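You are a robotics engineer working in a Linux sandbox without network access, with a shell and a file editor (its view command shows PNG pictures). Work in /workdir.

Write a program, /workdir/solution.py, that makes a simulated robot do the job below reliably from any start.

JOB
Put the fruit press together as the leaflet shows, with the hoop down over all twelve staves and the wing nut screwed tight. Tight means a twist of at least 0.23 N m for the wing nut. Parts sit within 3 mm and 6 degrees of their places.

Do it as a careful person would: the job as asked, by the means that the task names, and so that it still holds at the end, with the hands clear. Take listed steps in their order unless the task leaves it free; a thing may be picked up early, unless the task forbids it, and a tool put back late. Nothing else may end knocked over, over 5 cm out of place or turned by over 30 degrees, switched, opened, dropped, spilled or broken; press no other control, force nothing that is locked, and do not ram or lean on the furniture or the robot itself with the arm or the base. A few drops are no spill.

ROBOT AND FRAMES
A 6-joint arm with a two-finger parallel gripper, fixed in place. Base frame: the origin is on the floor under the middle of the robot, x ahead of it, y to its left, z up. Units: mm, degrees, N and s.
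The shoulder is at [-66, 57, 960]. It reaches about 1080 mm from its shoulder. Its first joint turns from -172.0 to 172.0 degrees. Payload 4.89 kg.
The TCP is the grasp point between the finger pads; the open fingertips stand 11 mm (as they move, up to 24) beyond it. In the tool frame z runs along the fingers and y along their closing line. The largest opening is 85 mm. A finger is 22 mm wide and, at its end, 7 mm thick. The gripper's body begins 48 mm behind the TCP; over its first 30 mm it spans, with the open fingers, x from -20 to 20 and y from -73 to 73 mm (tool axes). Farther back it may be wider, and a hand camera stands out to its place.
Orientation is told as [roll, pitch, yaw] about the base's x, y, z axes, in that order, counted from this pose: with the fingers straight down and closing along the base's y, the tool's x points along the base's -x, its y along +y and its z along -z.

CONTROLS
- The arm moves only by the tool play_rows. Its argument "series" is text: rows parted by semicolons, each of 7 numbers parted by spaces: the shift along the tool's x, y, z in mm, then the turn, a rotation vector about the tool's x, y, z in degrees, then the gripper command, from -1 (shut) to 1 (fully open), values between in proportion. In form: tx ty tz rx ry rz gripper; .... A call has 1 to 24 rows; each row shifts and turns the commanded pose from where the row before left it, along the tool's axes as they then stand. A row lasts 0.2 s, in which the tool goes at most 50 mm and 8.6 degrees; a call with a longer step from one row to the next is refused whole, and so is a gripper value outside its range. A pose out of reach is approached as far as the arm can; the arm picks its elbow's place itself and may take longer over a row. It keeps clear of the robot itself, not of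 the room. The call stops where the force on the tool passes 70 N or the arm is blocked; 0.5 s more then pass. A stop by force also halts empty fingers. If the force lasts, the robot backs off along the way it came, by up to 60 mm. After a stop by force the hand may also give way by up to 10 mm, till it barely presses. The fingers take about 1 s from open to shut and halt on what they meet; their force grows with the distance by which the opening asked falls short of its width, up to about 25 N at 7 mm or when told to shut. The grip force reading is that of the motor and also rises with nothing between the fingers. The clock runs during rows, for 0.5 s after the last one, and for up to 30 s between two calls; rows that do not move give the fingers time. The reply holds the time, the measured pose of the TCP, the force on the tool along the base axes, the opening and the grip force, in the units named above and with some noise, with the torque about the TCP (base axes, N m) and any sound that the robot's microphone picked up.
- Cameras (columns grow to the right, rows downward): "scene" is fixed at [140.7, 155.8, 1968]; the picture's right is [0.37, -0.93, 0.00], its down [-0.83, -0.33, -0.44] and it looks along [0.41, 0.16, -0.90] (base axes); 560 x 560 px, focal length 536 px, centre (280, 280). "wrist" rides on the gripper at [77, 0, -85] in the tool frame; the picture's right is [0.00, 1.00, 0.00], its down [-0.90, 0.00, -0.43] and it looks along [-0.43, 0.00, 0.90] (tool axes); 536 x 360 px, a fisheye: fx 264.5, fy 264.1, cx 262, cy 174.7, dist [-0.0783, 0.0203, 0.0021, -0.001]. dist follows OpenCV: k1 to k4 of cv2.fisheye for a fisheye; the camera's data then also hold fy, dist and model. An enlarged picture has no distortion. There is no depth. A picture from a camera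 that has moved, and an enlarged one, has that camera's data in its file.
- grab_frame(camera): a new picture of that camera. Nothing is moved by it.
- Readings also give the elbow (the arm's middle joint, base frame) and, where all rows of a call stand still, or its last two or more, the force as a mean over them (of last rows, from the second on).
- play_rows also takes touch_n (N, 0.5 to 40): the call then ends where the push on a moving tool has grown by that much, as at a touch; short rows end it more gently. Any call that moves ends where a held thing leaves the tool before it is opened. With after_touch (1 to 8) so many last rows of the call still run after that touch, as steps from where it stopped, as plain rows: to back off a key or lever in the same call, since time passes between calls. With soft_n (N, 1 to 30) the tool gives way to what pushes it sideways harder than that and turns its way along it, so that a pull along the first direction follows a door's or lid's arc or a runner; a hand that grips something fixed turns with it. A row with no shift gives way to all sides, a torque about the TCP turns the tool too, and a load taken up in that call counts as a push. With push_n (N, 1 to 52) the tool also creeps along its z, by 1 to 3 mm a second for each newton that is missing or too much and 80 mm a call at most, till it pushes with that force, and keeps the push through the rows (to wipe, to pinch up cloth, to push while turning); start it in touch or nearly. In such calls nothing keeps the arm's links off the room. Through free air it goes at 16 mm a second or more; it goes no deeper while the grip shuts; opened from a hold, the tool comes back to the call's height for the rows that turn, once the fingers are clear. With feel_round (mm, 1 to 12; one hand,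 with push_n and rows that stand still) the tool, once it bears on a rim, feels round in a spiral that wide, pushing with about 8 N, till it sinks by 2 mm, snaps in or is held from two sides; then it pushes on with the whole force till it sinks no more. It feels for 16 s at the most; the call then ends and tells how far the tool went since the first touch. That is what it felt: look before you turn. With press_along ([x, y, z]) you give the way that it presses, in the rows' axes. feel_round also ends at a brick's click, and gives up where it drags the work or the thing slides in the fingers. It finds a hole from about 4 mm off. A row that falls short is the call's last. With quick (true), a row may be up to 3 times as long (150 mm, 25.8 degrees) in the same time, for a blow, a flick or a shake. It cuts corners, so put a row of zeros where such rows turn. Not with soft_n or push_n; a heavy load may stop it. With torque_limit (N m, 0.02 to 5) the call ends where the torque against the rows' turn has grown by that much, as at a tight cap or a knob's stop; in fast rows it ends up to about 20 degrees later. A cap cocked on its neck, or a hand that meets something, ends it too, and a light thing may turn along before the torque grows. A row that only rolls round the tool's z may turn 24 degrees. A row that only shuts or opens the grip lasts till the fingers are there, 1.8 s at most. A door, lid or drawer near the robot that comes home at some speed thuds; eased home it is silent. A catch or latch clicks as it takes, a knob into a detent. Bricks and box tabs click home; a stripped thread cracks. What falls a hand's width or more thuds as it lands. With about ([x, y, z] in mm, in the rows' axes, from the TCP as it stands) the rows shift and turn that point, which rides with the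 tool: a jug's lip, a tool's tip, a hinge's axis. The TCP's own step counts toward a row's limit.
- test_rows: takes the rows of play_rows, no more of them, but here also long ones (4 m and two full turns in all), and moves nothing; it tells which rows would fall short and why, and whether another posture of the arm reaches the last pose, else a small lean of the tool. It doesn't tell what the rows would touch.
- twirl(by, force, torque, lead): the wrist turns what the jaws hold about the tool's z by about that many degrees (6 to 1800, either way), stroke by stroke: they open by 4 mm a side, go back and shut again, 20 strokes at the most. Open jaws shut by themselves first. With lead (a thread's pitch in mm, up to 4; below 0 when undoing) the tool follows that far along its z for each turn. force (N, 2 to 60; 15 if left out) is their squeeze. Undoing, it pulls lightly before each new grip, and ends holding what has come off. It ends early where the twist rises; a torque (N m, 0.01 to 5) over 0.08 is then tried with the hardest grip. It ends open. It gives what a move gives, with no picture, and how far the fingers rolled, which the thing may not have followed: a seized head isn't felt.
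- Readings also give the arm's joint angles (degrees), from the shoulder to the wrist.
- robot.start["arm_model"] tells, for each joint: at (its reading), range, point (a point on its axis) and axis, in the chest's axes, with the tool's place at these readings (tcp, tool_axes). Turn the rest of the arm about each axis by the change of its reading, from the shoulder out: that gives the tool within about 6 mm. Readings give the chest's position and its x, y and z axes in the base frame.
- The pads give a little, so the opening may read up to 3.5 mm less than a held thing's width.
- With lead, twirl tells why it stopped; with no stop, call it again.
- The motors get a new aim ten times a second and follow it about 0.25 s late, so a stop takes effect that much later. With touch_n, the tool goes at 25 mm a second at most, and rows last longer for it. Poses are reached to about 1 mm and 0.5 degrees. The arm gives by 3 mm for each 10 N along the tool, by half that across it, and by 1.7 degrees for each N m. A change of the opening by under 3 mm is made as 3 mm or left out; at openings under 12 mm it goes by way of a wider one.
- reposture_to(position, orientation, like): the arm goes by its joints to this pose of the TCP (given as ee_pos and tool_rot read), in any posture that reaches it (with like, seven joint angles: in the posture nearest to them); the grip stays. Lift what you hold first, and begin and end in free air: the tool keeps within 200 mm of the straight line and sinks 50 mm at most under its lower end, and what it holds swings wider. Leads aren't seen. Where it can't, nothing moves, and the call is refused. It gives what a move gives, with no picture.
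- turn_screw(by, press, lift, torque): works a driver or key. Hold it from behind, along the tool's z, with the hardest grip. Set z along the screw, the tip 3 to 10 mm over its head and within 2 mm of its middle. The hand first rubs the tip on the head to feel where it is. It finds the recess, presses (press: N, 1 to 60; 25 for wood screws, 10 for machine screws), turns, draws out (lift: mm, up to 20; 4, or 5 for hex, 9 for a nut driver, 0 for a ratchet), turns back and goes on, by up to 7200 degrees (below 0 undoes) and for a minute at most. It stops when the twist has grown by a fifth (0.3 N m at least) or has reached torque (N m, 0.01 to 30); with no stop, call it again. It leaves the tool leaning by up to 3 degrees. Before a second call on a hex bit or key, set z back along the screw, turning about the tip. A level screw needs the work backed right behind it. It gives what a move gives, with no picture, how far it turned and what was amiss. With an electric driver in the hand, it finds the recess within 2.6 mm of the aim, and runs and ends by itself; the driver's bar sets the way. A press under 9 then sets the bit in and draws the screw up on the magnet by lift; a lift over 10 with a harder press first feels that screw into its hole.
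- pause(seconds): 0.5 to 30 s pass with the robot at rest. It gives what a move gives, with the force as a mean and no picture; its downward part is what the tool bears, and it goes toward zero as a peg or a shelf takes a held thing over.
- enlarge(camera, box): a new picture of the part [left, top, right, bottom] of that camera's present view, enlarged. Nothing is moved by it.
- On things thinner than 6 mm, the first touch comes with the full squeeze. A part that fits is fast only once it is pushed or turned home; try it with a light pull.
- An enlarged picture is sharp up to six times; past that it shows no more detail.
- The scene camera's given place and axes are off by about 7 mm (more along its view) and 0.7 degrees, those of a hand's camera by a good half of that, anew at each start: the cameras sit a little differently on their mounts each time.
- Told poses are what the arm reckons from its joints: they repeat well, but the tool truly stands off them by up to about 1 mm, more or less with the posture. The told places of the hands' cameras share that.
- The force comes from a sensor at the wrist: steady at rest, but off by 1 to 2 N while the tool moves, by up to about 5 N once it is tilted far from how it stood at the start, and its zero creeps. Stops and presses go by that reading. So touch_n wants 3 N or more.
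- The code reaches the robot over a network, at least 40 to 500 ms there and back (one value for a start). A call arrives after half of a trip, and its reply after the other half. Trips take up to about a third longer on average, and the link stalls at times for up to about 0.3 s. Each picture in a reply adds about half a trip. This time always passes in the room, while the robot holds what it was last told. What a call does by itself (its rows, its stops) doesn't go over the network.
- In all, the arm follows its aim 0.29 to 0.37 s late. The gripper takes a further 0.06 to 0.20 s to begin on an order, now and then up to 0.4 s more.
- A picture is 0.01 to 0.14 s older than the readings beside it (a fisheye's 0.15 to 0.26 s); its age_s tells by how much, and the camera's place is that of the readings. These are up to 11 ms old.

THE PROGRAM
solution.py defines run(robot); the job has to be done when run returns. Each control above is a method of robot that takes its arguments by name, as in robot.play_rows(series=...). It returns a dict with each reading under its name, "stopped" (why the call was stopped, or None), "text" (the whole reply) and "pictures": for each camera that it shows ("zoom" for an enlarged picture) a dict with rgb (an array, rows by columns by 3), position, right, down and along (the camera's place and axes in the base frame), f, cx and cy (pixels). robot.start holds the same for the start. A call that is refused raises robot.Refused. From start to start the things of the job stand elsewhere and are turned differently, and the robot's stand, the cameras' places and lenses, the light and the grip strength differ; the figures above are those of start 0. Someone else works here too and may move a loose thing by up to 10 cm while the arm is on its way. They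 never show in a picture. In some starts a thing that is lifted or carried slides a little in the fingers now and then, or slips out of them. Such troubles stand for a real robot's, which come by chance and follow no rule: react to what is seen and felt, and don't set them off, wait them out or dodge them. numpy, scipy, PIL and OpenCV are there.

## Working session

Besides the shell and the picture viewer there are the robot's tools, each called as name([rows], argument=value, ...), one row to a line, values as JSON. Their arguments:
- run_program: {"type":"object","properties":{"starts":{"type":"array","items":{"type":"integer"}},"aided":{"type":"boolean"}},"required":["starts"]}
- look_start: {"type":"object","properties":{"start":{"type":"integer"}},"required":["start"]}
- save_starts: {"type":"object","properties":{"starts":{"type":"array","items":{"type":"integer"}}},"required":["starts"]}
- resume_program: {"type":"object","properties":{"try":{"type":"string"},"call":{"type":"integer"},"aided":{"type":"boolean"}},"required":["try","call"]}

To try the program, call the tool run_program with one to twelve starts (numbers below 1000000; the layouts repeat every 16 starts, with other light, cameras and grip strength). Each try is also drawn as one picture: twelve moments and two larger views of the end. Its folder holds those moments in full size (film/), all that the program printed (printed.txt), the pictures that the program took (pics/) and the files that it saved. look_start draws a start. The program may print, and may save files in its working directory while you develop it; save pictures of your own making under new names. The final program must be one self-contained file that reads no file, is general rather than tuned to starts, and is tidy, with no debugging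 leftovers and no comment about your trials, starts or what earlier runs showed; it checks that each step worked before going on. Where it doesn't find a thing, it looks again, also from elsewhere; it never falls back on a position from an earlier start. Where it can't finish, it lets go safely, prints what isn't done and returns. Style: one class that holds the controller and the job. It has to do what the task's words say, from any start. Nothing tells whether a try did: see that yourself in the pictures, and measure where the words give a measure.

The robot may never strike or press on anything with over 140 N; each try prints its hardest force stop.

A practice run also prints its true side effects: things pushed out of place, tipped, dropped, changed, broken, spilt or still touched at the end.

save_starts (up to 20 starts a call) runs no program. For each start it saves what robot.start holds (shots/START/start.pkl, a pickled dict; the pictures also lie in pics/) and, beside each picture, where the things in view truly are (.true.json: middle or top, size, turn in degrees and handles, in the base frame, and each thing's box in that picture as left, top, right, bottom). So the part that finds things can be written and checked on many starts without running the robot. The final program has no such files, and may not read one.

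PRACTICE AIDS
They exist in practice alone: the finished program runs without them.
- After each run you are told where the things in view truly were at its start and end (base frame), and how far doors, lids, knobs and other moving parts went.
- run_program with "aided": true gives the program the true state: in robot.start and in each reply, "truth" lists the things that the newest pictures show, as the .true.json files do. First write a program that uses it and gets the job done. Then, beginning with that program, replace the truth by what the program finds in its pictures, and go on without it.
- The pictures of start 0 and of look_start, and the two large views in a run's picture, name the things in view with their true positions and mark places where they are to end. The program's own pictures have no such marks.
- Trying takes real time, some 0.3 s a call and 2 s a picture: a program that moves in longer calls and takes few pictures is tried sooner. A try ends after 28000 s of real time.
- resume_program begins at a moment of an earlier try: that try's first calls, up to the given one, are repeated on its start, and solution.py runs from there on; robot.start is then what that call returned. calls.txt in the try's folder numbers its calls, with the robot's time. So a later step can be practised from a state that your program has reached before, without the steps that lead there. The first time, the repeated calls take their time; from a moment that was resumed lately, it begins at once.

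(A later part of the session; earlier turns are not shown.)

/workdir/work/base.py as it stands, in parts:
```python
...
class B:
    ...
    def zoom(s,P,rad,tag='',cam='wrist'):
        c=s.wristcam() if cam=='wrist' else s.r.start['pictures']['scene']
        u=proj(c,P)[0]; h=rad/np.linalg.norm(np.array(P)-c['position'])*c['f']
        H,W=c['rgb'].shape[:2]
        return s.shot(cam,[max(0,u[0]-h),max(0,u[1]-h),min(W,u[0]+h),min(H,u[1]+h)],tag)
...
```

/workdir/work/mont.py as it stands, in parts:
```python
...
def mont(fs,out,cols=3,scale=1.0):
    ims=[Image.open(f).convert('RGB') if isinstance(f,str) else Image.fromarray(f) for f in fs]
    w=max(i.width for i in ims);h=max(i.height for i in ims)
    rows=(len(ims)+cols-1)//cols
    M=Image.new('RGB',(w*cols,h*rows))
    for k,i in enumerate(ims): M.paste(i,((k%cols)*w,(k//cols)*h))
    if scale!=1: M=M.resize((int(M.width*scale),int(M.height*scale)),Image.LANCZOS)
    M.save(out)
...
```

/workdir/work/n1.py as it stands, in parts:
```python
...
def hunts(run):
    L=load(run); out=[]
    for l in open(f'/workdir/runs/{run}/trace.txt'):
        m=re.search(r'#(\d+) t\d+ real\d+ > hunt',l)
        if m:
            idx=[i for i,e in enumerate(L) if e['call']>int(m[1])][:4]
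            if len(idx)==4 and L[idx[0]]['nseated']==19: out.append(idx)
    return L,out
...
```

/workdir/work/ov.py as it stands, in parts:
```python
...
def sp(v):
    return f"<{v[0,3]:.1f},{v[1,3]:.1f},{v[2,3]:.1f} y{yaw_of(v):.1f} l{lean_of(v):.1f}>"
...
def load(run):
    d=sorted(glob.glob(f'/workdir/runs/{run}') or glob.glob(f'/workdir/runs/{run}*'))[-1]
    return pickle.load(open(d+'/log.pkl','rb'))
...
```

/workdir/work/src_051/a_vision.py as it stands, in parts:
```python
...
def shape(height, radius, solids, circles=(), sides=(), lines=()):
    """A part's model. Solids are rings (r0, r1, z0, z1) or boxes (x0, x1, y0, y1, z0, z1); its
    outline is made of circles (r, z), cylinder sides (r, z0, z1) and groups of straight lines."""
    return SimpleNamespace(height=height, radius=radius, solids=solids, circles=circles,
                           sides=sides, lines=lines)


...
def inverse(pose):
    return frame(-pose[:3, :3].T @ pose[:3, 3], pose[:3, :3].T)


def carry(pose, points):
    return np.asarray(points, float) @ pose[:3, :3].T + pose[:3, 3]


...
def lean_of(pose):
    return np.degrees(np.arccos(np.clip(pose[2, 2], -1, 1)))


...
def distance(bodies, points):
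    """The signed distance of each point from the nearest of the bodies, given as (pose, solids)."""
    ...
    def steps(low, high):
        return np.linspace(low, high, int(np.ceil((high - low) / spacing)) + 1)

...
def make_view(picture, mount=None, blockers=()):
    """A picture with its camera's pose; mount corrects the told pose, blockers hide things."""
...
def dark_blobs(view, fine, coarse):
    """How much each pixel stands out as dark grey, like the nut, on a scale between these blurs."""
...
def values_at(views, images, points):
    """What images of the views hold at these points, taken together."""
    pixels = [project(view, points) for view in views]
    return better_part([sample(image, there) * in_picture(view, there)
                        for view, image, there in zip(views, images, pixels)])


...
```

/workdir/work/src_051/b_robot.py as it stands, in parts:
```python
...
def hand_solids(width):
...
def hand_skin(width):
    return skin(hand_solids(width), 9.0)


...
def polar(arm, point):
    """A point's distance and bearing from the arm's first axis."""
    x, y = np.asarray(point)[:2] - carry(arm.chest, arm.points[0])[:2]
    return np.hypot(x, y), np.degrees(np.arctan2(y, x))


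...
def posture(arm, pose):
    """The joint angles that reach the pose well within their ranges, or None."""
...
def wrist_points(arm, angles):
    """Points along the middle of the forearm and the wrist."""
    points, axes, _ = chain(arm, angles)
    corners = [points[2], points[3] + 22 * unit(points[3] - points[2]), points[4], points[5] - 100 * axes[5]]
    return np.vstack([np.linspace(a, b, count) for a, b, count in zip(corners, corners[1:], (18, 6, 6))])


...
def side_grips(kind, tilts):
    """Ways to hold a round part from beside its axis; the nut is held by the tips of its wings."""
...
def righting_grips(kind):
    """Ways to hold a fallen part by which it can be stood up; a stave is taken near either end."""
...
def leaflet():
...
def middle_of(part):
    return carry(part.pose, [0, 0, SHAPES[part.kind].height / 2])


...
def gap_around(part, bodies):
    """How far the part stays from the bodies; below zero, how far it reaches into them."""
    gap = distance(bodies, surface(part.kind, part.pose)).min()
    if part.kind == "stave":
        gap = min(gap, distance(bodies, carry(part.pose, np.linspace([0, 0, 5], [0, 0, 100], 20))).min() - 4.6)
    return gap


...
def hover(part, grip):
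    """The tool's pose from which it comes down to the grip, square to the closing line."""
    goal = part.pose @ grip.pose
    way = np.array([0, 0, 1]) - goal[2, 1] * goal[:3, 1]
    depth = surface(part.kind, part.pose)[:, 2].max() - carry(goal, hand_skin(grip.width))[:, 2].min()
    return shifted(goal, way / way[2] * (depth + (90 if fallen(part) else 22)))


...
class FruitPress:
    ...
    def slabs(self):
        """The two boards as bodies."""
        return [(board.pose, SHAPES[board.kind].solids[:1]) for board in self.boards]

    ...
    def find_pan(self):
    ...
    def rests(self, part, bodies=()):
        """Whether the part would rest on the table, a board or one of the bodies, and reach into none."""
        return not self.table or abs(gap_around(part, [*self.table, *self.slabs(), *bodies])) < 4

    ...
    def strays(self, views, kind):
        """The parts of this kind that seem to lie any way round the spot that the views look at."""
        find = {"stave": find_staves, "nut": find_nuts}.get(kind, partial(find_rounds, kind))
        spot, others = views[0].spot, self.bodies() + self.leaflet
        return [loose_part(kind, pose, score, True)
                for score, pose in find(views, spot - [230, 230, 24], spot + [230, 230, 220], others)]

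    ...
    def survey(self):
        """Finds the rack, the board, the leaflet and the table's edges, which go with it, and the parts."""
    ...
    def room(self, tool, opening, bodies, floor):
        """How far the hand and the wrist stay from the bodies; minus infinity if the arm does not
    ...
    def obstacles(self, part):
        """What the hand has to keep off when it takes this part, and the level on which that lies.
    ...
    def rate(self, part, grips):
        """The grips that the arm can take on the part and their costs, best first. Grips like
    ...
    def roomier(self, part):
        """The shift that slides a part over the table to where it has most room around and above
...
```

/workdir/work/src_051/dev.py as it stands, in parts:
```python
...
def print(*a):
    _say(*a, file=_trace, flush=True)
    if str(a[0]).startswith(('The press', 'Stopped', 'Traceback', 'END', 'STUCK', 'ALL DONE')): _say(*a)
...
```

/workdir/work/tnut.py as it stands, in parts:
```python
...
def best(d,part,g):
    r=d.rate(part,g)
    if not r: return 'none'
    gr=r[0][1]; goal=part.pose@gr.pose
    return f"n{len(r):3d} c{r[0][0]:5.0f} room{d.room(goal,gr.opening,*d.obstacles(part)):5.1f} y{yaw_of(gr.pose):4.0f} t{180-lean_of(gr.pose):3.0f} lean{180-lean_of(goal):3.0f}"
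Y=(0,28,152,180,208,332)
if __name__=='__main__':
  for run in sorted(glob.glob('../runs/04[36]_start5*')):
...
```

View /workdir/work/v1.png

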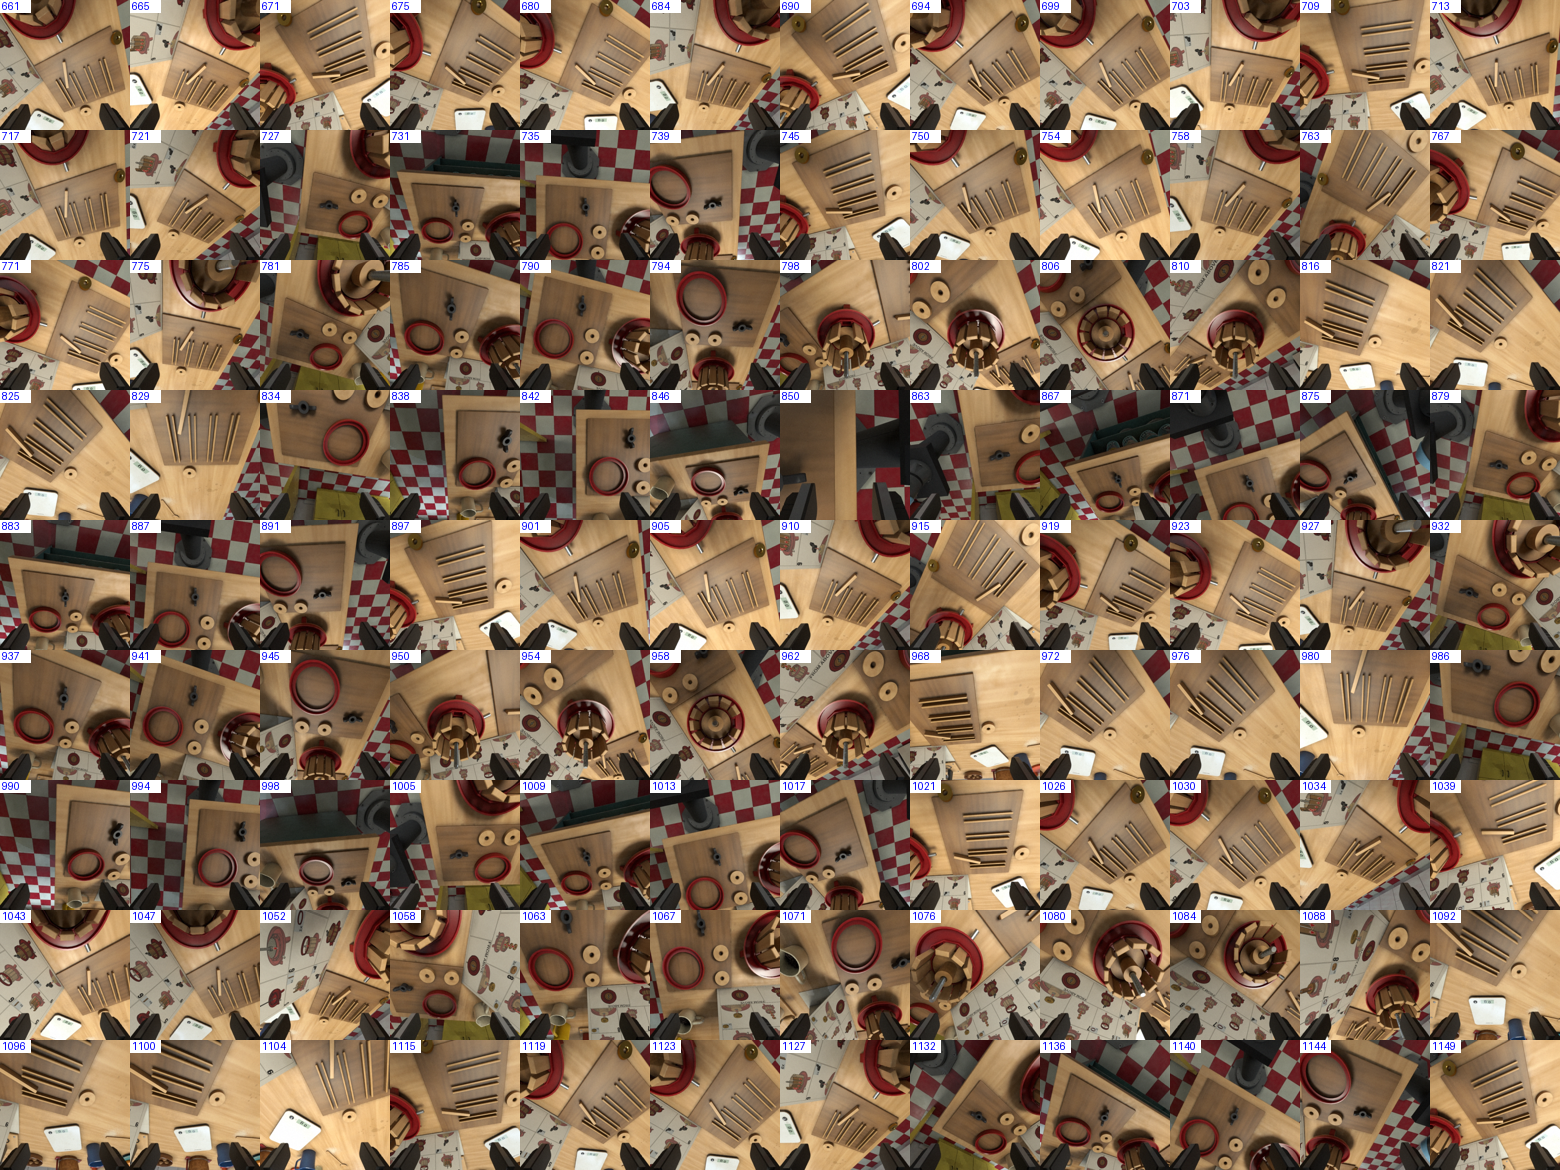

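View /workdir/work/v.png

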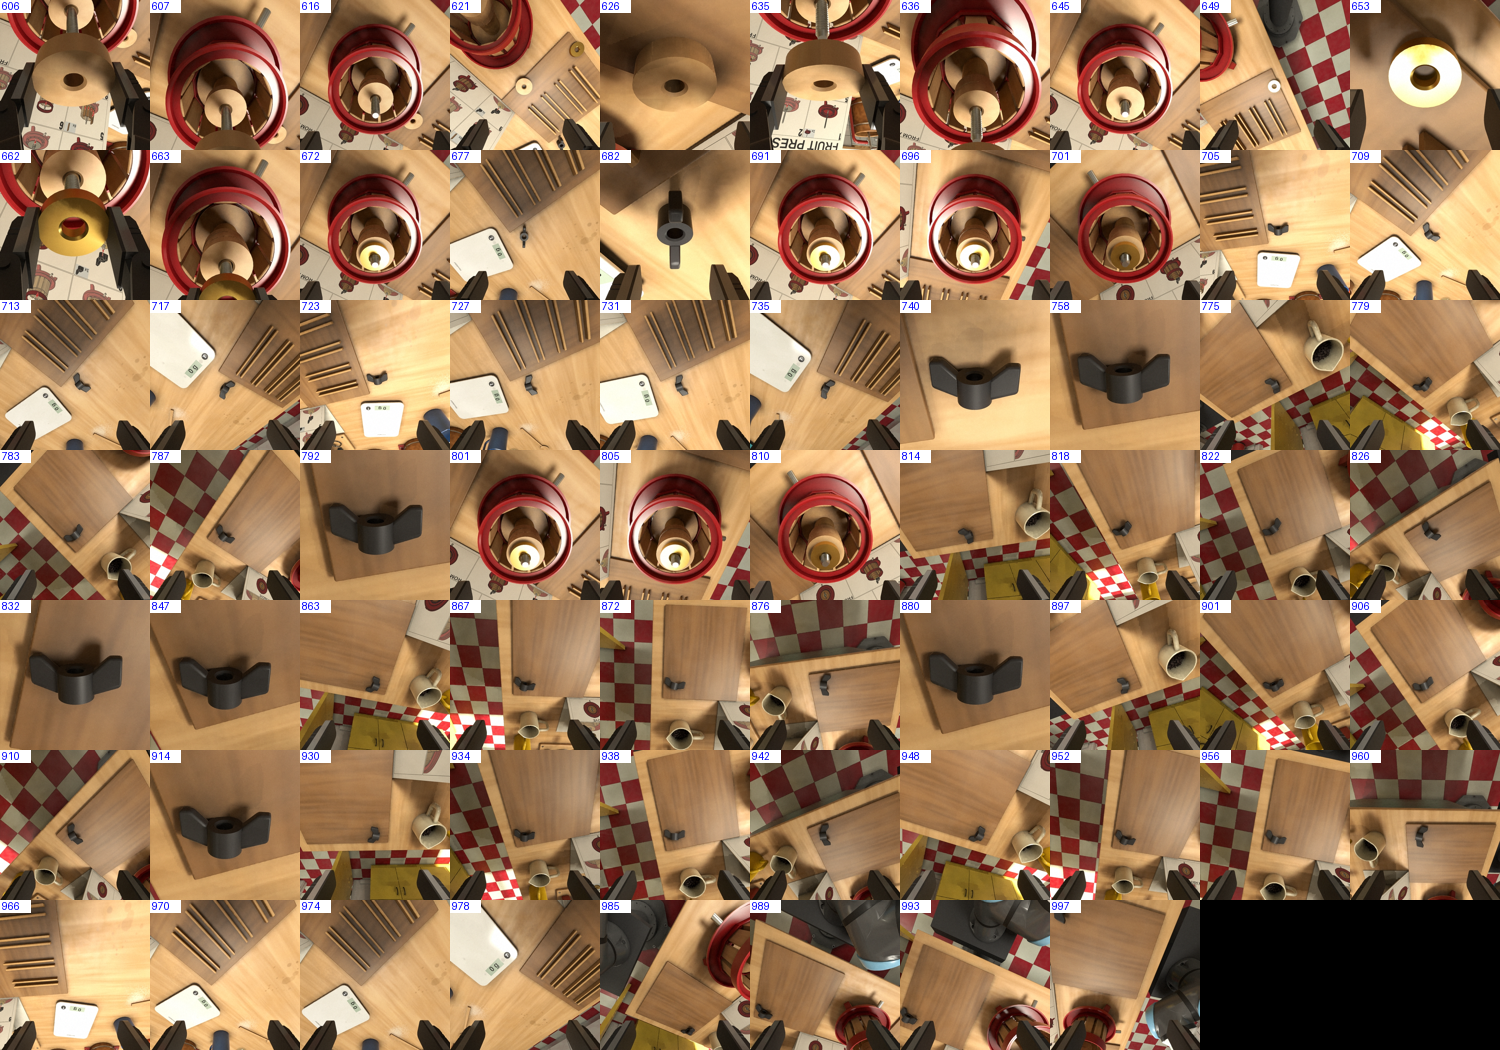

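```bash
cd /workdir; head -8 runs/051_start549/calls.txt; python - <<'EOF'
import glob
for r in ('549','550'):
    d=f'runs/051_start{r}'
    calls=[l.split() for l in open(d+'/calls.txt') if l[0].isdigit()]
    en=[int(c[0]) for c in calls if c[3]=='enlarge']
    ps=sorted(int(f.split('/')[-1].split('_')[0]) for f in glob.glob(d+'/pics/*zoom.png'))
    print(len(en),len(ps),len(calls),sorted(set(p-e for p,e in zip(ps,en))))
    a,b=(676,935) if r=='549' else (486,725)
    prev=0;s=''
    for c in calls:
        n=int(c[0]);t=float(c[1])
        if a<=n<=b: s+=(f' {c[3][0].upper()}{t-prev:.1f}' if c[3]!='enlarge' else f' [pic {n}]\n')
        prev=t
    print(s)
EOF
```

```text
1 0.3 s test_rows
2 0.8 s test_rows
3 6.3 s play_rows
4 6.7 s enlarge
5 10.7 s test_rows
6 11.1 s test_rows
7 14.9 s play_rows
8 15.3 s enlarge
277 277 1408 [1, 2, 3, 4, 5, 6, 7, 8, 9, 10, 11, 13, 14, 16, 17, 18, 19, 20, 21, 23, 25, 26, 27, 28, 29, 30, 31, 32, 33, 34, 35, 36, 37, 38, 39, 40, 41, 42, 43, 44, 45, 46, 47, 48, 49, 50, 51, 52, 53, 54, 55, 56, 57, 58, 59, 60, 61, 62, 63, 64, 65, 66, 67, 68, 69, 70, 71, 72, 73, 74]
 T0.5 P3.8 [pic 678]
 T30.7 T0.5 P5.9 P1.3 [pic 683]
 P2.0 P6.0 P2.3 P6.1 T1.3 T0.5 P6.0 P3.7 P1.7 P3.1 P2.6 P2.1 P2.1 T0.8 T0.4 P3.6 [pic 700]
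 P2.1 P6.3 P2.3 P6.3 T1.3 T0.5 P3.3 P3.1 P2.6 P1.9 P2.1 T0.5 T0.5 T0.5 P5.9 P2.3 [pic 717]
 T0.7 T0.5 P4.5 [pic 721]
 T0.8 T0.4 P2.7 [pic 725]
 T0.7 T0.5 P4.3 [pic 729]
 T30.6 T0.5 P3.5 [pic 733]
 P2.1 P6.3 P2.3 P2.5 T0.5 T0.4 P5.1 P1.8 [pic 742]
 T2.1 T0.5 P4.3 [pic 746]
 T2.3 T0.4 P6.0 P1.3 [pic 751]
 T2.2 T0.4 P4.4 [pic 755]
 T0.6 T0.5 P4.7 [pic 759]
 T0.7 T0.5 P2.7 [pic 763]
 T0.7 T0.5 P4.3 [pic 767]
 T30.7 T0.5 P3.5 P1.7 [pic 772]
 P2.0 P6.2 P2.4 P6.2 T1.2 T0.5 P3.9 P3.1 P2.5 P1.9 P2.1 T0.7 T0.5 P3.7 [pic 787]
 P2.1 P6.1 P2.4 P6.0 T1.3 T0.5 P3.3 P3.1 P2.4 P2.0 P2.1 T0.5 T0.5 T0.5 P5.1 [pic 803]
 T0.7 T0.5 P4.9 [pic 807]
 T0.7 T0.4 P2.8 [pic 811]
 T0.7 T0.5 P4.9 [pic 815]
 T30.4 T0.5 P5.3 [pic 819]
 P2.0 P6.3 P2.3 P6.3 T1.3 T0.5 P3.3 P3.1 P2.5 P2.1 P2.1 T0.5 T0.5 T0.5 P5.9 P1.8 [pic 836]
 T0.7 T0.5 P4.5 [pic 840]
 T0.7 T0.4 P2.8 [pic 844]
 T0.7 T0.5 P4.3 [pic 848]
 T30.7 T0.4 P4.2 [pic 852]
 P2.1 P6.3 P2.3 P6.3 T1.1 T0.5 P3.3 P3.1 P2.6 P1.9 P2.2 T0.4 T0.5 T0.5 P5.1 [pic 868]
 T0.7 T0.4 P4.9 [pic 872]
 T0.7 T0.5 P2.7 [pic 876]
 T0.7 T0.5 P4.9 [pic 880]
 T26.8 T0.5 P5.9 P1.4 [pic 885]
 T0.7 T0.5 P4.9 [pic 889]
 T0.7 T0.4 P2.8 [pic 893]
 T0.7 T0.4 P5.0 [pic 897]
 T30.7 T0.5 P5.9 P3.2 P1.7 [pic 903]
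 T0.7 T0.4 P3.8 [pic 907]
 T0.7 T0.5 P2.3 [pic 911]
 T0.8 T0.4 P4.3 [pic 915]
 T30.7 T0.4 P6.0 P2.7 P1.7 [pic 921]
 T0.7 T0.4 P4.4 [pic 925]
 T0.7 T0.5 P2.7 [pic 929]
 T0.7 T0.5 P4.9 [pic 933]
 T30.6 T0.5
239 239 1149 [0, 1, 2, 3, 4, 5, 6, 7, 8, 9, 11, 12, 14, 17, 18, 20, 23, 25, 27, 29, 30, 31, 32, 33, 34, 35, 36, 38, 39, 40, 41, 42, 43, 44, 45, 46, 47, 48, 49, 50, 51, 52, 53, 54, 55, 56, 57, 58, 59, 60, 61, 62, 63, 64, 65, 66]
 [pic 486]
 P1.9 P3.2 P2.1 P3.2 T1.0 T0.3 P5.7 P1.7 P2.4 T0.2 T0.3 P3.9 P1.5 P2.1 [pic 501]
 T0.5 T0.3 P4.1 [pic 505]
 T0.6 T0.2 P5.7 P1.7 [pic 510]
 T0.5 T0.2 P2.9 [pic 514]
 T0.4 T0.2 P4.3 [pic 518]
 T0.4 T0.2 P2.6 [pic 522]
 T0.4 T0.2 P4.8 [pic 526]
 T30.4 T0.2 P7.0 P1.1 P5.1 P1.4 P4.0 P2.5 T0.3 T0.2 P3.4 P2.5 [pic 539]
 T0.4 T0.3 P4.5 [pic 543]
 T0.4 T0.3 P2.1 [pic 547]
 T0.4 T0.2 P3.6 [pic 551]
 T15.5 T0.3 T0.2 P5.8 P1.1 [pic 557]
 T0.4 T0.3 P3.5 [pic 561]
 T0.4 T0.3 P2.1 [pic 565]
 T0.4 T0.2 P4.2 [pic 569]
 T15.7 T0.2 T0.3 P5.3 [pic 574]
 T0.3 T0.3 P3.5 [pic 578]
 T0.4 T0.2 P2.2 [pic 582]
 T0.4 T0.2 P4.1 [pic 586]
 T14.5 T0.2 P4.8 [pic 590]
 P1.7 P3.1 P2.1 T0.2 T0.3 P5.1 P1.5 P2.3 [pic 599]
 T0.4 T0.2 P4.7 [pic 603]
 T0.4 T0.3 P2.1 [pic 607]
 T0.4 T0.2 P3.5 [pic 611]
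 T14.9 T0.2 T0.3 P5.7 P1.1 [pic 617]
 T0.3 T0.2 P3.5 [pic 621]
 T0.4 T0.3 P2.0 [pic 625]
 T0.4 T0.2 P4.1 [pic 629]
 T14.2 T0.3 T0.2 P5.7 P1.1 [pic 635]
 T0.3 T0.3 P4.3 [pic 639]
 T0.4 T0.3 P2.1 P1.5 [pic 644]
 T0.4 T0.3 P3.5 [pic 648]
 T15.6 T0.3 T0.3 P5.3 [pic 653]
 T0.3 T0.3 P4.7 [pic 657]
 T0.3 T0.3 P2.1 [pic 661]
 T0.3 T0.3 P3.6 [pic 665]
 T14.7 T0.3 P5.7 P2.3 P1.6 [pic 671]
 T0.4 T0.2 P4.4 [pic 675]
 T0.4 T0.2 P2.6 [pic 679]
 T0.3 T0.3 P4.7 [pic 683]
 T15.6 T0.2 P5.7 P1.1 [pic 688]
 T0.4 T0.3 P4.5 P1.5 [pic 693]
 T0.4 T0.3 P2.1 [pic 697]
 T0.5 T0.3 P3.5 [pic 701]
 T16.2 T0.4 P5.9 P1.7 [pic 706]
 T0.4 T0.2 P4.1 [pic 710]
 T0.3 T0.3 P2.4 [pic 714]
 T0.4 T0.2 P4.1 [pic 718]
 T15.3 T0.3 P5.7 P2.5 [pic 723]
 T0.4 T0.2
```

save_starts(starts=[549,550])

```text
shots/549: start.pkl, pics/000_scene.true.json, pics/000_wrist.true.json
shots/550: start.pkl, pics/000_scene.true.json, pics/000_wrist.true.json
```

```bash
cd /workdir/work; cat > rp.py <<'EOF'
"""offline state of a final-build try, from its pictures"""
from tnut import *
import json
from PIL import Image
class Re(FruitPress):
    def __init__(s,run):
        s.dir=glob.glob(f'/workdir/runs/{run}')[0]
        st=pickle.load(open(f'/workdir/shots/{s.dir.split("start")[-1]}/start.pkl','rb'))
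        super().__init__(SimpleNamespace(start=st))
        s.pics=sorted((int(f.split('/')[-1].split('_')[0]),f) for f in glob.glob(s.dir+'/pics/*zoom.png')); s.i=0
    def seek(s,n): s.i=[k for k,_ in s.pics].index(n)
    def pic(s,width=85):
        n,f=s.pics[s.i]; s.i+=1
        p=json.load(open(f[:-3]+'json')); p['rgb']=np.array(Image.open(f).convert('RGB'))
        v=make_view(p,s.mount); s.tool=s.aim=v.told@inverse(s.camera); v.blockers=[(s.tool,hand_solids(width))]; v.n=n
        return v
    def view_of(s,point,radius,*a,**k):
        v=s.pic(); v.spot,v.half=point,radius; return v
def get(run):
    d=Re(run); f=f'/workdir/work/st_{run}.pkl'
    try: d.__dict__.update(pickle.load(open(f,'rb')))
    except FileNotFoundError:
        d.find_pan(); d.survey()
        pickle.dump({k:v for k,v in d.__dict__.items() if k not in ('robot','lens','steps')},open(f,'wb'))
    return d
if __name__=='__main__':
    d=get(sys.argv[1]); print(d.i,sp(d.pan),d.mount,[(p.kind,sp(p.pose)) for p in d.boards+d.loose if p.kind!='stave'])
EOF
(python rp.py 051_start549 & python rp.py 051_start550; wait); nproc
```

```text
13 <405.7,245.1,899.1 y178.0 l0.0> [-2.5 -0.   5.7 -0.2 -0.5  0.4] [('rack', '<401.8,551.3,909.1 y0.4 l0.0>'), ('board', '<406.6,-27.2,909.1 y0.5 l0.0>'), ('block', '<458.3,412.2,908.8 y-0.0 l0.0>'), ('block', '<428.5,63.8,908.6 y-0.0 l0.0>'), ('washer', '<269.2,444.6,908.5 y-0.0 l0.0>'), ('nut', '<518.1,688.0,899.0 y53.7 l0.0>'), ('block', '<516.5,64.5,908.8 y-0.0 l0.0>'), ('hoop', '<475.6,-73.9,908.6 y-0.0 l0.0>'), ('strainer', '<318.8,38.9,908.7 y-0.0 l0.0>'), ('ram', '<296.3,-147.4,908.7 y-0.0 l0.0>')]
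13 <571.5,343.1,897.8 y93.5 l0.0> [ 3.1  1.4  4.7 -0.3 -0.2  0.7] [('rack', '<553.4,655.5,907.8 y0.1 l0.0>'), ('board', '<554.1,75.5,907.8 y0.1 l0.0>'), ('block', '<575.7,167.0,907.7 y-0.0 l0.0>'), ('hoop', '<621.6,29.1,907.4 y-0.0 l0.0>'), ('block', '<663.5,166.9,907.8 y-0.0 l0.0>'), ('nut', '<634.0,527.9,907.5 y-0.0 l0.0>'), ('ram', '<419.8,-25.9,907.6 y-0.0 l0.0>'), ('strainer', '<433.0,128.1,908.0 y-0.0 l0.0>'), ('washer', '<399.7,538.4,905.0 y-0.4 l25.6>'), ('block', '<600.8,790.7,897.7 y-0.0 l0.0>')]
2
```

```bash
cd /workdir/work; cat > a549.py <<'EOF'
from rp import *
d=get('051_start549'); d.seated=d.steps[:20]; d.loose=[]
for first,spot in ((705,(518,688)),(775,(480,-150))):
    d.seek(first); vs=[d.view_of(np.r_[spot,d.level+20],200) for _ in range(4)]
    t=time.time(); c=d.strays(vs,'nut'); print(first,[(round(p.score,2),sp(p.pose),d.rests(p,d.bodies()+d.leaflet)) for p in c[:2]],time.time()-t)
    p=c[0]; print(' axis',p.pose[:3,2].round(2),'polar',polar(d.arm,p.pose[:3,3]), 'limits',d.arm.limits[0])
    bodies,floor=d.obstacles(p)
    for g in righting_grips('nut'):
        goal=p.pose@g.pose
        if abs(goal[2,1])<0.57 and lean_of(goal)>110:
            hand=carry(goal,hand_skin(g.opening)); a=posture(d.arm,goal); ah=posture(d.arm,hover(p,g))
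            print('  ',sp(goal),'hand low',round(hand[:,2].min()-floor,1),'posture',a,ah is not None,'room',round(d.room(goal,g.opening,bodies,floor),1))
    print(best(d,p,righting_grips('nut')),'|',best(d,p,side_grips('nut',(75,90,105,120,135))))
    pickle.dump(p,open(f'nut{first}.pkl','wb'))
EOF
cat > a550.py <<'EOF'
from rp import *
d=get('051_start550'); d.seated=d.steps[:13]; d.loose=[p for p in d.loose if p.kind in('block','hoop','washer')]
for first in (518,591,610,627,653):
    d.seek(first); vs=[d.view_of(np.r_[605,576,d.level+20],200) for _ in range(4)]
    t=time.time(); c=d.strays(vs,'stave'); print(first,[(round(p.score,2),sp(p.pose),middle_of(p).round(0),round(gap_around(p,[*d.table,*d.slabs(),*d.bodies()]),1)) for p in c[:3]],time.time()-t)
    p=c[0]; print(' axes x,z',p.pose[:3,0].round(2),p.pose[:3,2].round(2),best(d,p,righting_grips('stave')))
    pickle.dump(p,open(f'stave{first}.pkl','wb'))
EOF
(python a549.py > o549.txt 2>&1 & python a550.py > o550.txt 2>&1; wait); cat o549.txt o550.txt
```

```text
705 [(0.15, '<592.1,748.0,1056.6 y28.3 l76.6>', np.False_), (0.14, '<692.7,839.2,920.3 y127.6 l36.5>', np.False_)] 13.677409410476685
 axis [0.9 0.2 0.2] polar (np.float64(918.001125798904), np.float64(54.57225212708346)) limits [-41. 156.]
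   <621.6,759.7,1073.4 y-177.0 l131.5> hand low -2.9 posture None False room -inf
   <621.6,758.9,1073.8 y-175.5 l133.4> hand low 0.6 posture None False room -inf
   <621.6,759.7,1073.4 y3.0 l131.5> hand low -2.9 posture None False room -inf
   <621.6,758.9,1073.8 y4.5 l133.4> hand low 0.6 posture None False room -inf
   <620.9,760.1,1074.1 y-177.0 l138.3> hand low -1.7 posture None False room -inf
   <620.9,759.2,1074.6 y-175.5 l140.9> hand low 1.8 posture None False room -inf
   <620.9,760.1,1074.1 y3.0 l138.3> hand low -1.7 posture None False room -inf
   <620.9,759.2,1074.6 y4.5 l140.9> hand low 1.8 posture None False room -inf
   <619.3,760.0,1074.2 y-177.0 l145.3> hand low -0.6 posture None False room -inf
   <619.4,759.1,1074.7 y-175.5 l149.0> hand low 2.9 posture None False room -inf
none | none
775 [(0.45, '<523.4,-119.2,922.7 y172.4 l90.6>', np.True_), (0.14, '<672.8,-114.8,971.6 y-46.8 l115.5>', np.False_)] 14.401093006134033
 axis [-1.   0.1 -0. ] polar (np.float64(478.43550227602293), np.float64(-14.425296664823492)) limits [-41. 156.]
   <488.8,-120.6,931.9 y-5.4 l120.2> hand low -20.6 posture None False room -inf
   <488.8,-119.7,932.3 y-5.5 l121.6> hand low -20.5 posture None False room -inf
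   <488.9,-118.9,932.6 y-5.6 l122.7> hand low -20.3 posture None False room -inf
   <489.0,-118.0,932.8 y-5.6 l123.6> hand low -19.7 posture None False room -inf
   <489.1,-117.1,933.0 y-5.7 l124.1> hand low -18.9 posture None False room -inf
   <488.8,-120.6,931.9 y174.6 l120.2> hand low -12.9 posture None False room -inf
   <488.8,-119.7,932.3 y174.5 l121.6> hand low -9.2 posture None False room -inf
   <488.9,-118.9,932.6 y174.4 l122.7> hand low -5.2 posture None False room -inf
   <489.0,-118.0,932.8 y174.4 l123.6> hand low -1.2 posture None False room -inf
   <489.1,-117.1,933.0 y174.3 l124.1> hand low 3.0 posture None False room -inf
   <489.1,-121.1,932.8 y-5.4 l128.6> hand low -12.3 posture None False room -inf
   <489.2,-120.2,933.2 y-5.5 l130.5> hand low -8.5 posture None False room -inf
   <489.3,-119.2,933.6 y-5.6 l132.0> hand low -4.6 posture None False room -inf
   <489.4,-118.2,933.8 y-5.6 l133.2> hand low -0.5 posture None False room -inf
   <489.5,-117.2,934.0 y-5.7 l134.0> hand low 3.6 posture None False room -inf
   <489.1,-121.1,932.8 y174.6 l128.6> hand low -12.3 posture None False room -inf
   <489.2,-120.2,933.2 y174.5 l130.5> hand low -8.5 posture None False room -inf
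   <489.3,-119.2,933.6 y174.4 l132.0> hand low -4.6 posture None False room -inf
   <489.4,-118.2,933.8 y174.4 l133.2> hand low -0.5 posture None False room -inf
   <489.5,-117.2,934.0 y174.3 l134.0> hand low 3.7 posture None False room -inf
   <490.6,-121.4,933.2 y-5.4 l138.7> hand low -11.6 posture None False room -inf
   <490.6,-120.5,933.6 y-5.5 l141.4> hand low -7.8 posture None False room -inf
   <490.7,-119.5,934.0 y-5.6 l143.7> hand low -3.8 posture None False room -inf
   <490.8,-118.5,934.3 y-5.6 l145.5> hand low 0.3 posture None False room -inf
   <490.9,-117.4,934.4 y-5.7 l146.8> hand low 4.5 posture None False room -inf
none | n  8 c    1 room 29.1 y 100 t 90 lean  7
518 [(0.59, '<594.1,536.4,920.3 y-101.4 l90.0>', array([604., 588., 920.]), np.float64(-0.0)), (0.39, '<767.1,778.8,891.7 y120.0 l88.6>', array([792., 733., 893.]), np.float64(-18.2)), (0.36, '<690.8,497.4,898.9 y-90.3 l89.9>', array([691., 445., 899.]), np.float64(-10.7))] 4.516463756561279
 axes x,z [ 0. -0.  1.] [0.2 1.  0. ] n 18 c 1331 room -9.9 y-180 t105 lean 15
591 [(0.74, '<568.4,407.4,938.7 y5.1 l1.8>', array([569., 406., 991.]), np.float64(-9.1)), (0.62, '<620.6,626.5,920.6 y-108.6 l89.9>', array([604., 577., 921.]), np.float64(0.3)), (0.51, '<641.7,624.3,900.9 y-89.8 l89.7>', array([641., 677., 901.]), np.float64(-19.9))] 4.38298487663269
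 axes x,z [ 1.   0.1 -0. ] [ 0. -0.  1.] n108 c  178 room  0.2 y  -0 t 15 lean 14
610 [(0.62, '<578.1,622.7,904.2 y-89.9 l90.0>', array([578., 675., 904.]), np.float64(-16.8)), (0.59, '<620.5,626.3,920.7 y-108.5 l89.8>', array([604., 576., 921.]), np.float64(0.5)), (0.43, '<641.9,735.1,898.9 y90.2 l89.0>', array([642., 683., 900.]), np.float64(-21.9))] 4.372503042221069
 axes x,z [-0.3 -0.   0.9] [-0.  1.  0.] n 20 c 1156 room -3.3 y-180 t105 lean 25
627 [(0.66, '<570.1,405.6,938.8 y2.4 l0.1>', array([570., 406., 991.]), np.float64(-8.8)), (0.59, '<587.1,526.6,921.0 y71.5 l89.8>', array([604., 576., 921.]), np.float64(0.7)), (0.38, '<643.1,628.9,898.6 y-90.1 l89.2>', array([643., 681., 899.]), np.float64(-22.1))] 4.482762098312378
 axes x,z [1. 0. 0.] [-0. -0.  1.] n104 c 1149 room -4.0 y  -0 t  0 lean  0
653 [(0.61, '<621.1,626.0,920.7 y-108.9 l89.9>', array([604., 576., 921.]), np.float64(0.4)), (0.42, '<640.1,729.7,903.5 y90.2 l89.8>', array([640., 677., 904.]), np.float64(-17.2)), (0.38, '<737.4,807.7,904.8 y118.6 l87.3>', array([760., 761., 907.]), np.float64(-5.3))] 4.949207782745361
 axes x,z [ 0. -0. -1.] [-0.3 -0.9  0. ] n 22 c 1227 room -6.0 y 180 t 60 lean 30
```

```bash
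cd /workdir/work; sed -n 44,94p ../src/a_vision.py | grep -n -A4 '"rack"\|"stave"'; cat > b550.py <<'EOF'
from rp import *
d=get('051_start550'); d.seated=d.steps[:13]; d.loose=[p for p in d.loose if p.kind in('block','hoop','washer')]
p=pickle.load(open('stave653.pkl','rb')); d.loose.append(p)
bodies,floor=d.obstacles(p); print(sp(p.pose),floor,'roomier',d.roomier(p))
names=['pan']+[s.name for s in d.seated]+['rack','board']+[q.kind for q in d.loose if q is not p]+['behind','slab','slab']
def why(tool,op):
    hand=carry(tool,hand_skin(op)); a=posture(d.arm,tool)
    if a is None: return 'unreach'
    w=wrist_points(d.arm,a); bs=list(zip(names,bodies))+[('leaflet',d.leaflet[0])]
    h=min((distance([b],hand).min(),n) for n,b in bs); ww=min((distance([b],w).min()-65,n) for n,b in bs)
    i=distance(bodies,hand).argmin()
    return f'hand {h[0]:.1f} {h[1]} at{hand_skin(op)[i].round(0)} wrist {ww[0]:.1f} {ww[1]} low {hand[:,2].min()-floor:.1f}'
for c,g in d.rate(p,righting_grips('stave')):
    goal=p.pose@g.pose; print(round(c),g.width,g.opening,sp(goal),why(goal,g.opening),'| hover',why(hover(p,g),g.opening))
EOF
python b550.py
```

```text
12:    "rack": shape(
13-        0, 220, [(-148.6, 148.6, -158.6, 98.6, -50, -0.2)] + [(x - 2.6, x + 2.6, -74, 74, 0, 18) for x in RAILS],
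14-        lines=rectangle(-149, 149, -159, 99)
15-        + [[[(x + side, -70, 18.3), (x + side, 70, 18.3)] for x in RAILS for side in (-2.8, 2.8)]]),
16-    "board": shape(0, 200, [(-148.6, 148.6, -128.6, 128.6, -50, -0.2)], lines=rectangle(-149, 149, -129, 129)),
--
34:    "stave": shape(
35-        105, 14, [STAVE],
36-        lines=[mirrored((-12.7, 4.7, z), (12.7, 4.7, z)) + mirrored((12.7, -4.7, z), (12.7, 4.7, z))
37-               for z in (104.7, 0.3)] + [mirrored((12.8, 4.9, 22), (12.8, 4.9, 102))]),
38-    "held stave": shape(
<621.1,626.0,920.7 y-108.9 l89.9> 908.0155884868586 roomier None
1227 10 24 <589.4,534.7,951.6 y71.1 l150.1> hand -3.7 stave 10 at[  95.  -14. -100.] wrist -6.0 pan low 16.8 | hover hand 20.8 stave 10 at[103. -14. -76.] wrist 50.5 pan low 115.7
1234 10 24 <589.4,534.7,951.6 y-108.9 l150.1> hand 3.1 stave 10 at[ -70.   15. -128.] wrist -6.0 pan low 16.8 | hover hand 52.5 stave 10 at[-70.  15. -88.] wrist 50.5 pan low 115.7
1243 10 17 <589.3,534.7,953.6 y71.1 l150.1> hand -3.7 stave 10 at[  95.  -14. -100.] wrist -6.0 pan low 18.6 | hover hand 20.8 stave 10 at[103. -14. -76.] wrist 50.5 pan low 115.5
1251 10 17 <589.3,534.7,953.6 y-108.9 l150.1> hand 3.2 stave 10 at[ -70.   15. -128.] wrist -6.1 pan low 18.6 | hover hand 52.5 stave 10 at[-70.  15. -88.] wrist 50.5 pan low 115.5
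1559 10 17 <599.0,562.9,953.3 y71.1 l165.1> hand 6.5 rack at[-11.  16.  24.] wrist -19.9 pan low 18.6 | hover hand 64.4 stave 10 at[103. -14. -76.] wrist 80.7 pan low 115.5
1591 10 24 <599.0,562.9,951.3 y71.1 l165.1> hand 4.8 rack at[-11.  12.  24.] wrist -21.9 pan low 16.8 | hover hand 64.4 stave 10 at[103. -14. -76.] wrist 80.7 pan low 115.8
1594 10 17 <590.9,539.2,953.3 y71.1 l165.1> hand 3.5 stave 10 at[ 103.  -14. -116.] wrist -21.3 pan low 18.6 | hover hand 54.7 stave 10 at[103. -14. -76.] wrist 79.9 pan low 115.5
1626 10 24 <590.9,539.2,951.3 y71.1 l165.1> hand 3.5 stave 10 at[ 103.  -14. -116.] wrist -23.4 pan low 16.9 | hover hand 54.7 stave 10 at[103. -14. -76.] wrist 79.9 pan low 115.8
1740 10 24 <588.3,531.5,949.9 y71.1 l135.1> hand -5.5 pan at[103. -14. -76.] wrist -28.2 stave 2 low 16.8 | hover hand -2.2 stave 10 at[103. -14. -84.] wrist 39.8 pan low 115.7
1740 10 17 <588.3,531.5,951.9 y71.1 l135.1> hand -7.0 pan at[103.  14. -76.] wrist -27.6 stave 2 low 18.6 | hover hand -2.2 stave 10 at[103. -14. -84.] wrist 39.8 pan low 115.5
1746 10 24 <588.3,531.5,949.9 y-108.9 l135.1> hand -4.1 stave 10 at[ -70.   15. -112.] wrist -28.2 stave 2 low 16.8 | hover hand 21.4 stave 10 at[-70.  15. -88.] wrist 39.8 pan low 115.7
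1746 10 17 <588.3,531.5,951.9 y-108.9 l135.1> hand -4.0 stave 10 at[ -70.   15. -112.] wrist -27.6 stave 2 low 18.6 | hover hand 21.4 stave 10 at[-70.  15. -88.] wrist 39.8 pan low 115.5
1793 10 24 <597.4,558.3,951.5 y71.1 l150.1> hand 5.6 stave 10 at[ 103.  -14. -116.] wrist -30.6 pan low 16.8 | hover hand 32.1 stave 10 at[103. -14. -76.] wrist 40.2 pan low 115.7
1810 10 17 <597.4,558.4,953.5 y71.1 l150.1> hand 5.6 stave 10 at[ 103.  -14. -116.] wrist -30.7 pan low 18.6 | hover hand 32.1 stave 10 at[103. -14. -76.] wrist 40.2 pan low 115.5
2219 10 17 <596.4,555.2,951.9 y71.1 l135.1> hand -6.8 pan at[103.   0. -76.] wrist -48.4 stave 2 low 18.6 | hover hand 6.7 stave 10 at[ 103.  -14. -100.] wrist 18.0 pan low 115.5
2225 10 17 <596.4,555.2,951.9 y-108.9 l135.1> hand 5.5 stave 10 at[ -36.   13. -172.] wrist -48.4 stave 2 low 18.6 | hover hand 38.0 stave 10 at[-70.  15. -96.] wrist 18.0 pan low 115.5
2234 10 24 <596.4,555.2,949.9 y71.1 l135.1> hand -5.4 pan at[103. -14. -76.] wrist -49.7 stave 2 low 16.7 | hover hand 6.7 stave 10 at[ 103.  -14. -100.] wrist 18.0 pan low 115.7
2240 10 24 <596.4,555.2,949.9 y-108.9 l135.1> hand 4.3 stave 10 at[ -36.   13. -172.] wrist -49.7 stave 2 low 16.7 | hover hand 38.0 stave 10 at[-70.  15. -96.] wrist 18.0 pan low 115.7
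2362 10 17 <587.8,530.0,948.6 y-108.9 l120.1> hand -6.6 pan at[-70.  15. -88.] wrist -54.3 stave 1 low 18.6 | hover hand -1.9 stave 10 at[ -70.   15. -104.] wrist 1.6 stave 2 low 115.5
2392 10 24 <587.8,530.0,946.6 y-108.9 l120.1> hand -5.8 pan at[-70. -15. -96.] wrist -56.3 stave 1 low 16.7 | hover hand -1.9 stave 10 at[ -70.   15. -104.] wrist 1.7 stave 2 low 115.6
2548 10 24 <595.9,553.6,946.6 y-108.9 l120.1> hand -5.4 pan at[-70.  15. -96.] wrist -63.0 stave 1 low 16.6 | hover hand 5.4 stave 10 at[ -70.   15. -128.] wrist -15.1 stave 2 low 115.6
2563 10 17 <595.9,553.6,948.6 y-108.9 l120.1> hand -3.9 stave 1 at[ -36.  -13. -242.] wrist -63.0 stave 1 low 18.6 | hover hand 5.4 stave 10 at[ -70.   15. -128.] wrist -15.1 stave 2 low 115.5
```

```bash
cd /workdir/work; cat > b549.py <<'EOF'
from rp import *
d=get('051_start549'); d.seated=d.steps[:20]; d.loose=[]
ims=[]
for first,spot in ((705,(518,688)),(723,(518,688))):
    d.seek(first); views=[d.view_of(np.r_[spot,d.level+20],200) for _ in range(4)]
    spot=views[0].spot; low,high=spot-[230,230,24],spot+[230,230,220]; others=d.bodies()+d.leaflet
    grid = np.stack(np.meshgrid(*map(np.arange, low, high, [6] * 3), indexing="ij"), -1)
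    B=[dark_blobs(view, 13, 40) for view in views]
    scores = values_at(views, B, np.vstack(grid)).reshape(grid.shape[:3])
    peaks = (scores == maximum_filter(scores, 5)) & (scores > 0.1)
    o=np.argsort(-scores[peaks]); print([(g.round(0).tolist(),round(float(s),2)) for g,s in zip(grid[peaks][o][:8],scores[peaks][o])])
    ims+=[v.rgb for v in views]+[np.dstack([np.clip(128+b*200,0,255).astype(np.uint8)]*3) for b in B]
mont(ims,'v.png',4,0.45)
EOF
python b549.py
```

```text
[([702.0, 854.0, 937.0], 0.51), ([696.0, 842.0, 955.0], 0.51), ([744.0, 908.0, 901.0], 0.48), ([600.0, 758.0, 1069.0], 0.43), ([498.0, 692.0, 919.0], 0.43), ([570.0, 734.0, 1099.0], 0.34), ([426.0, 602.0, 1099.0], 0.23), ([402.0, 698.0, 1099.0], 0.23)]
[([726.0, 878.0, 925.0], 0.56), ([498.0, 692.0, 919.0], 0.43), ([654.0, 674.0, 1099.0], 0.36), ([606.0, 728.0, 1081.0], 0.33), ([456.0, 566.0, 1135.0], 0.25), ([486.0, 650.0, 997.0], 0.24), ([480.0, 638.0, 1021.0], 0.23), ([744.0, 728.0, 1015.0], 0.21)]
```

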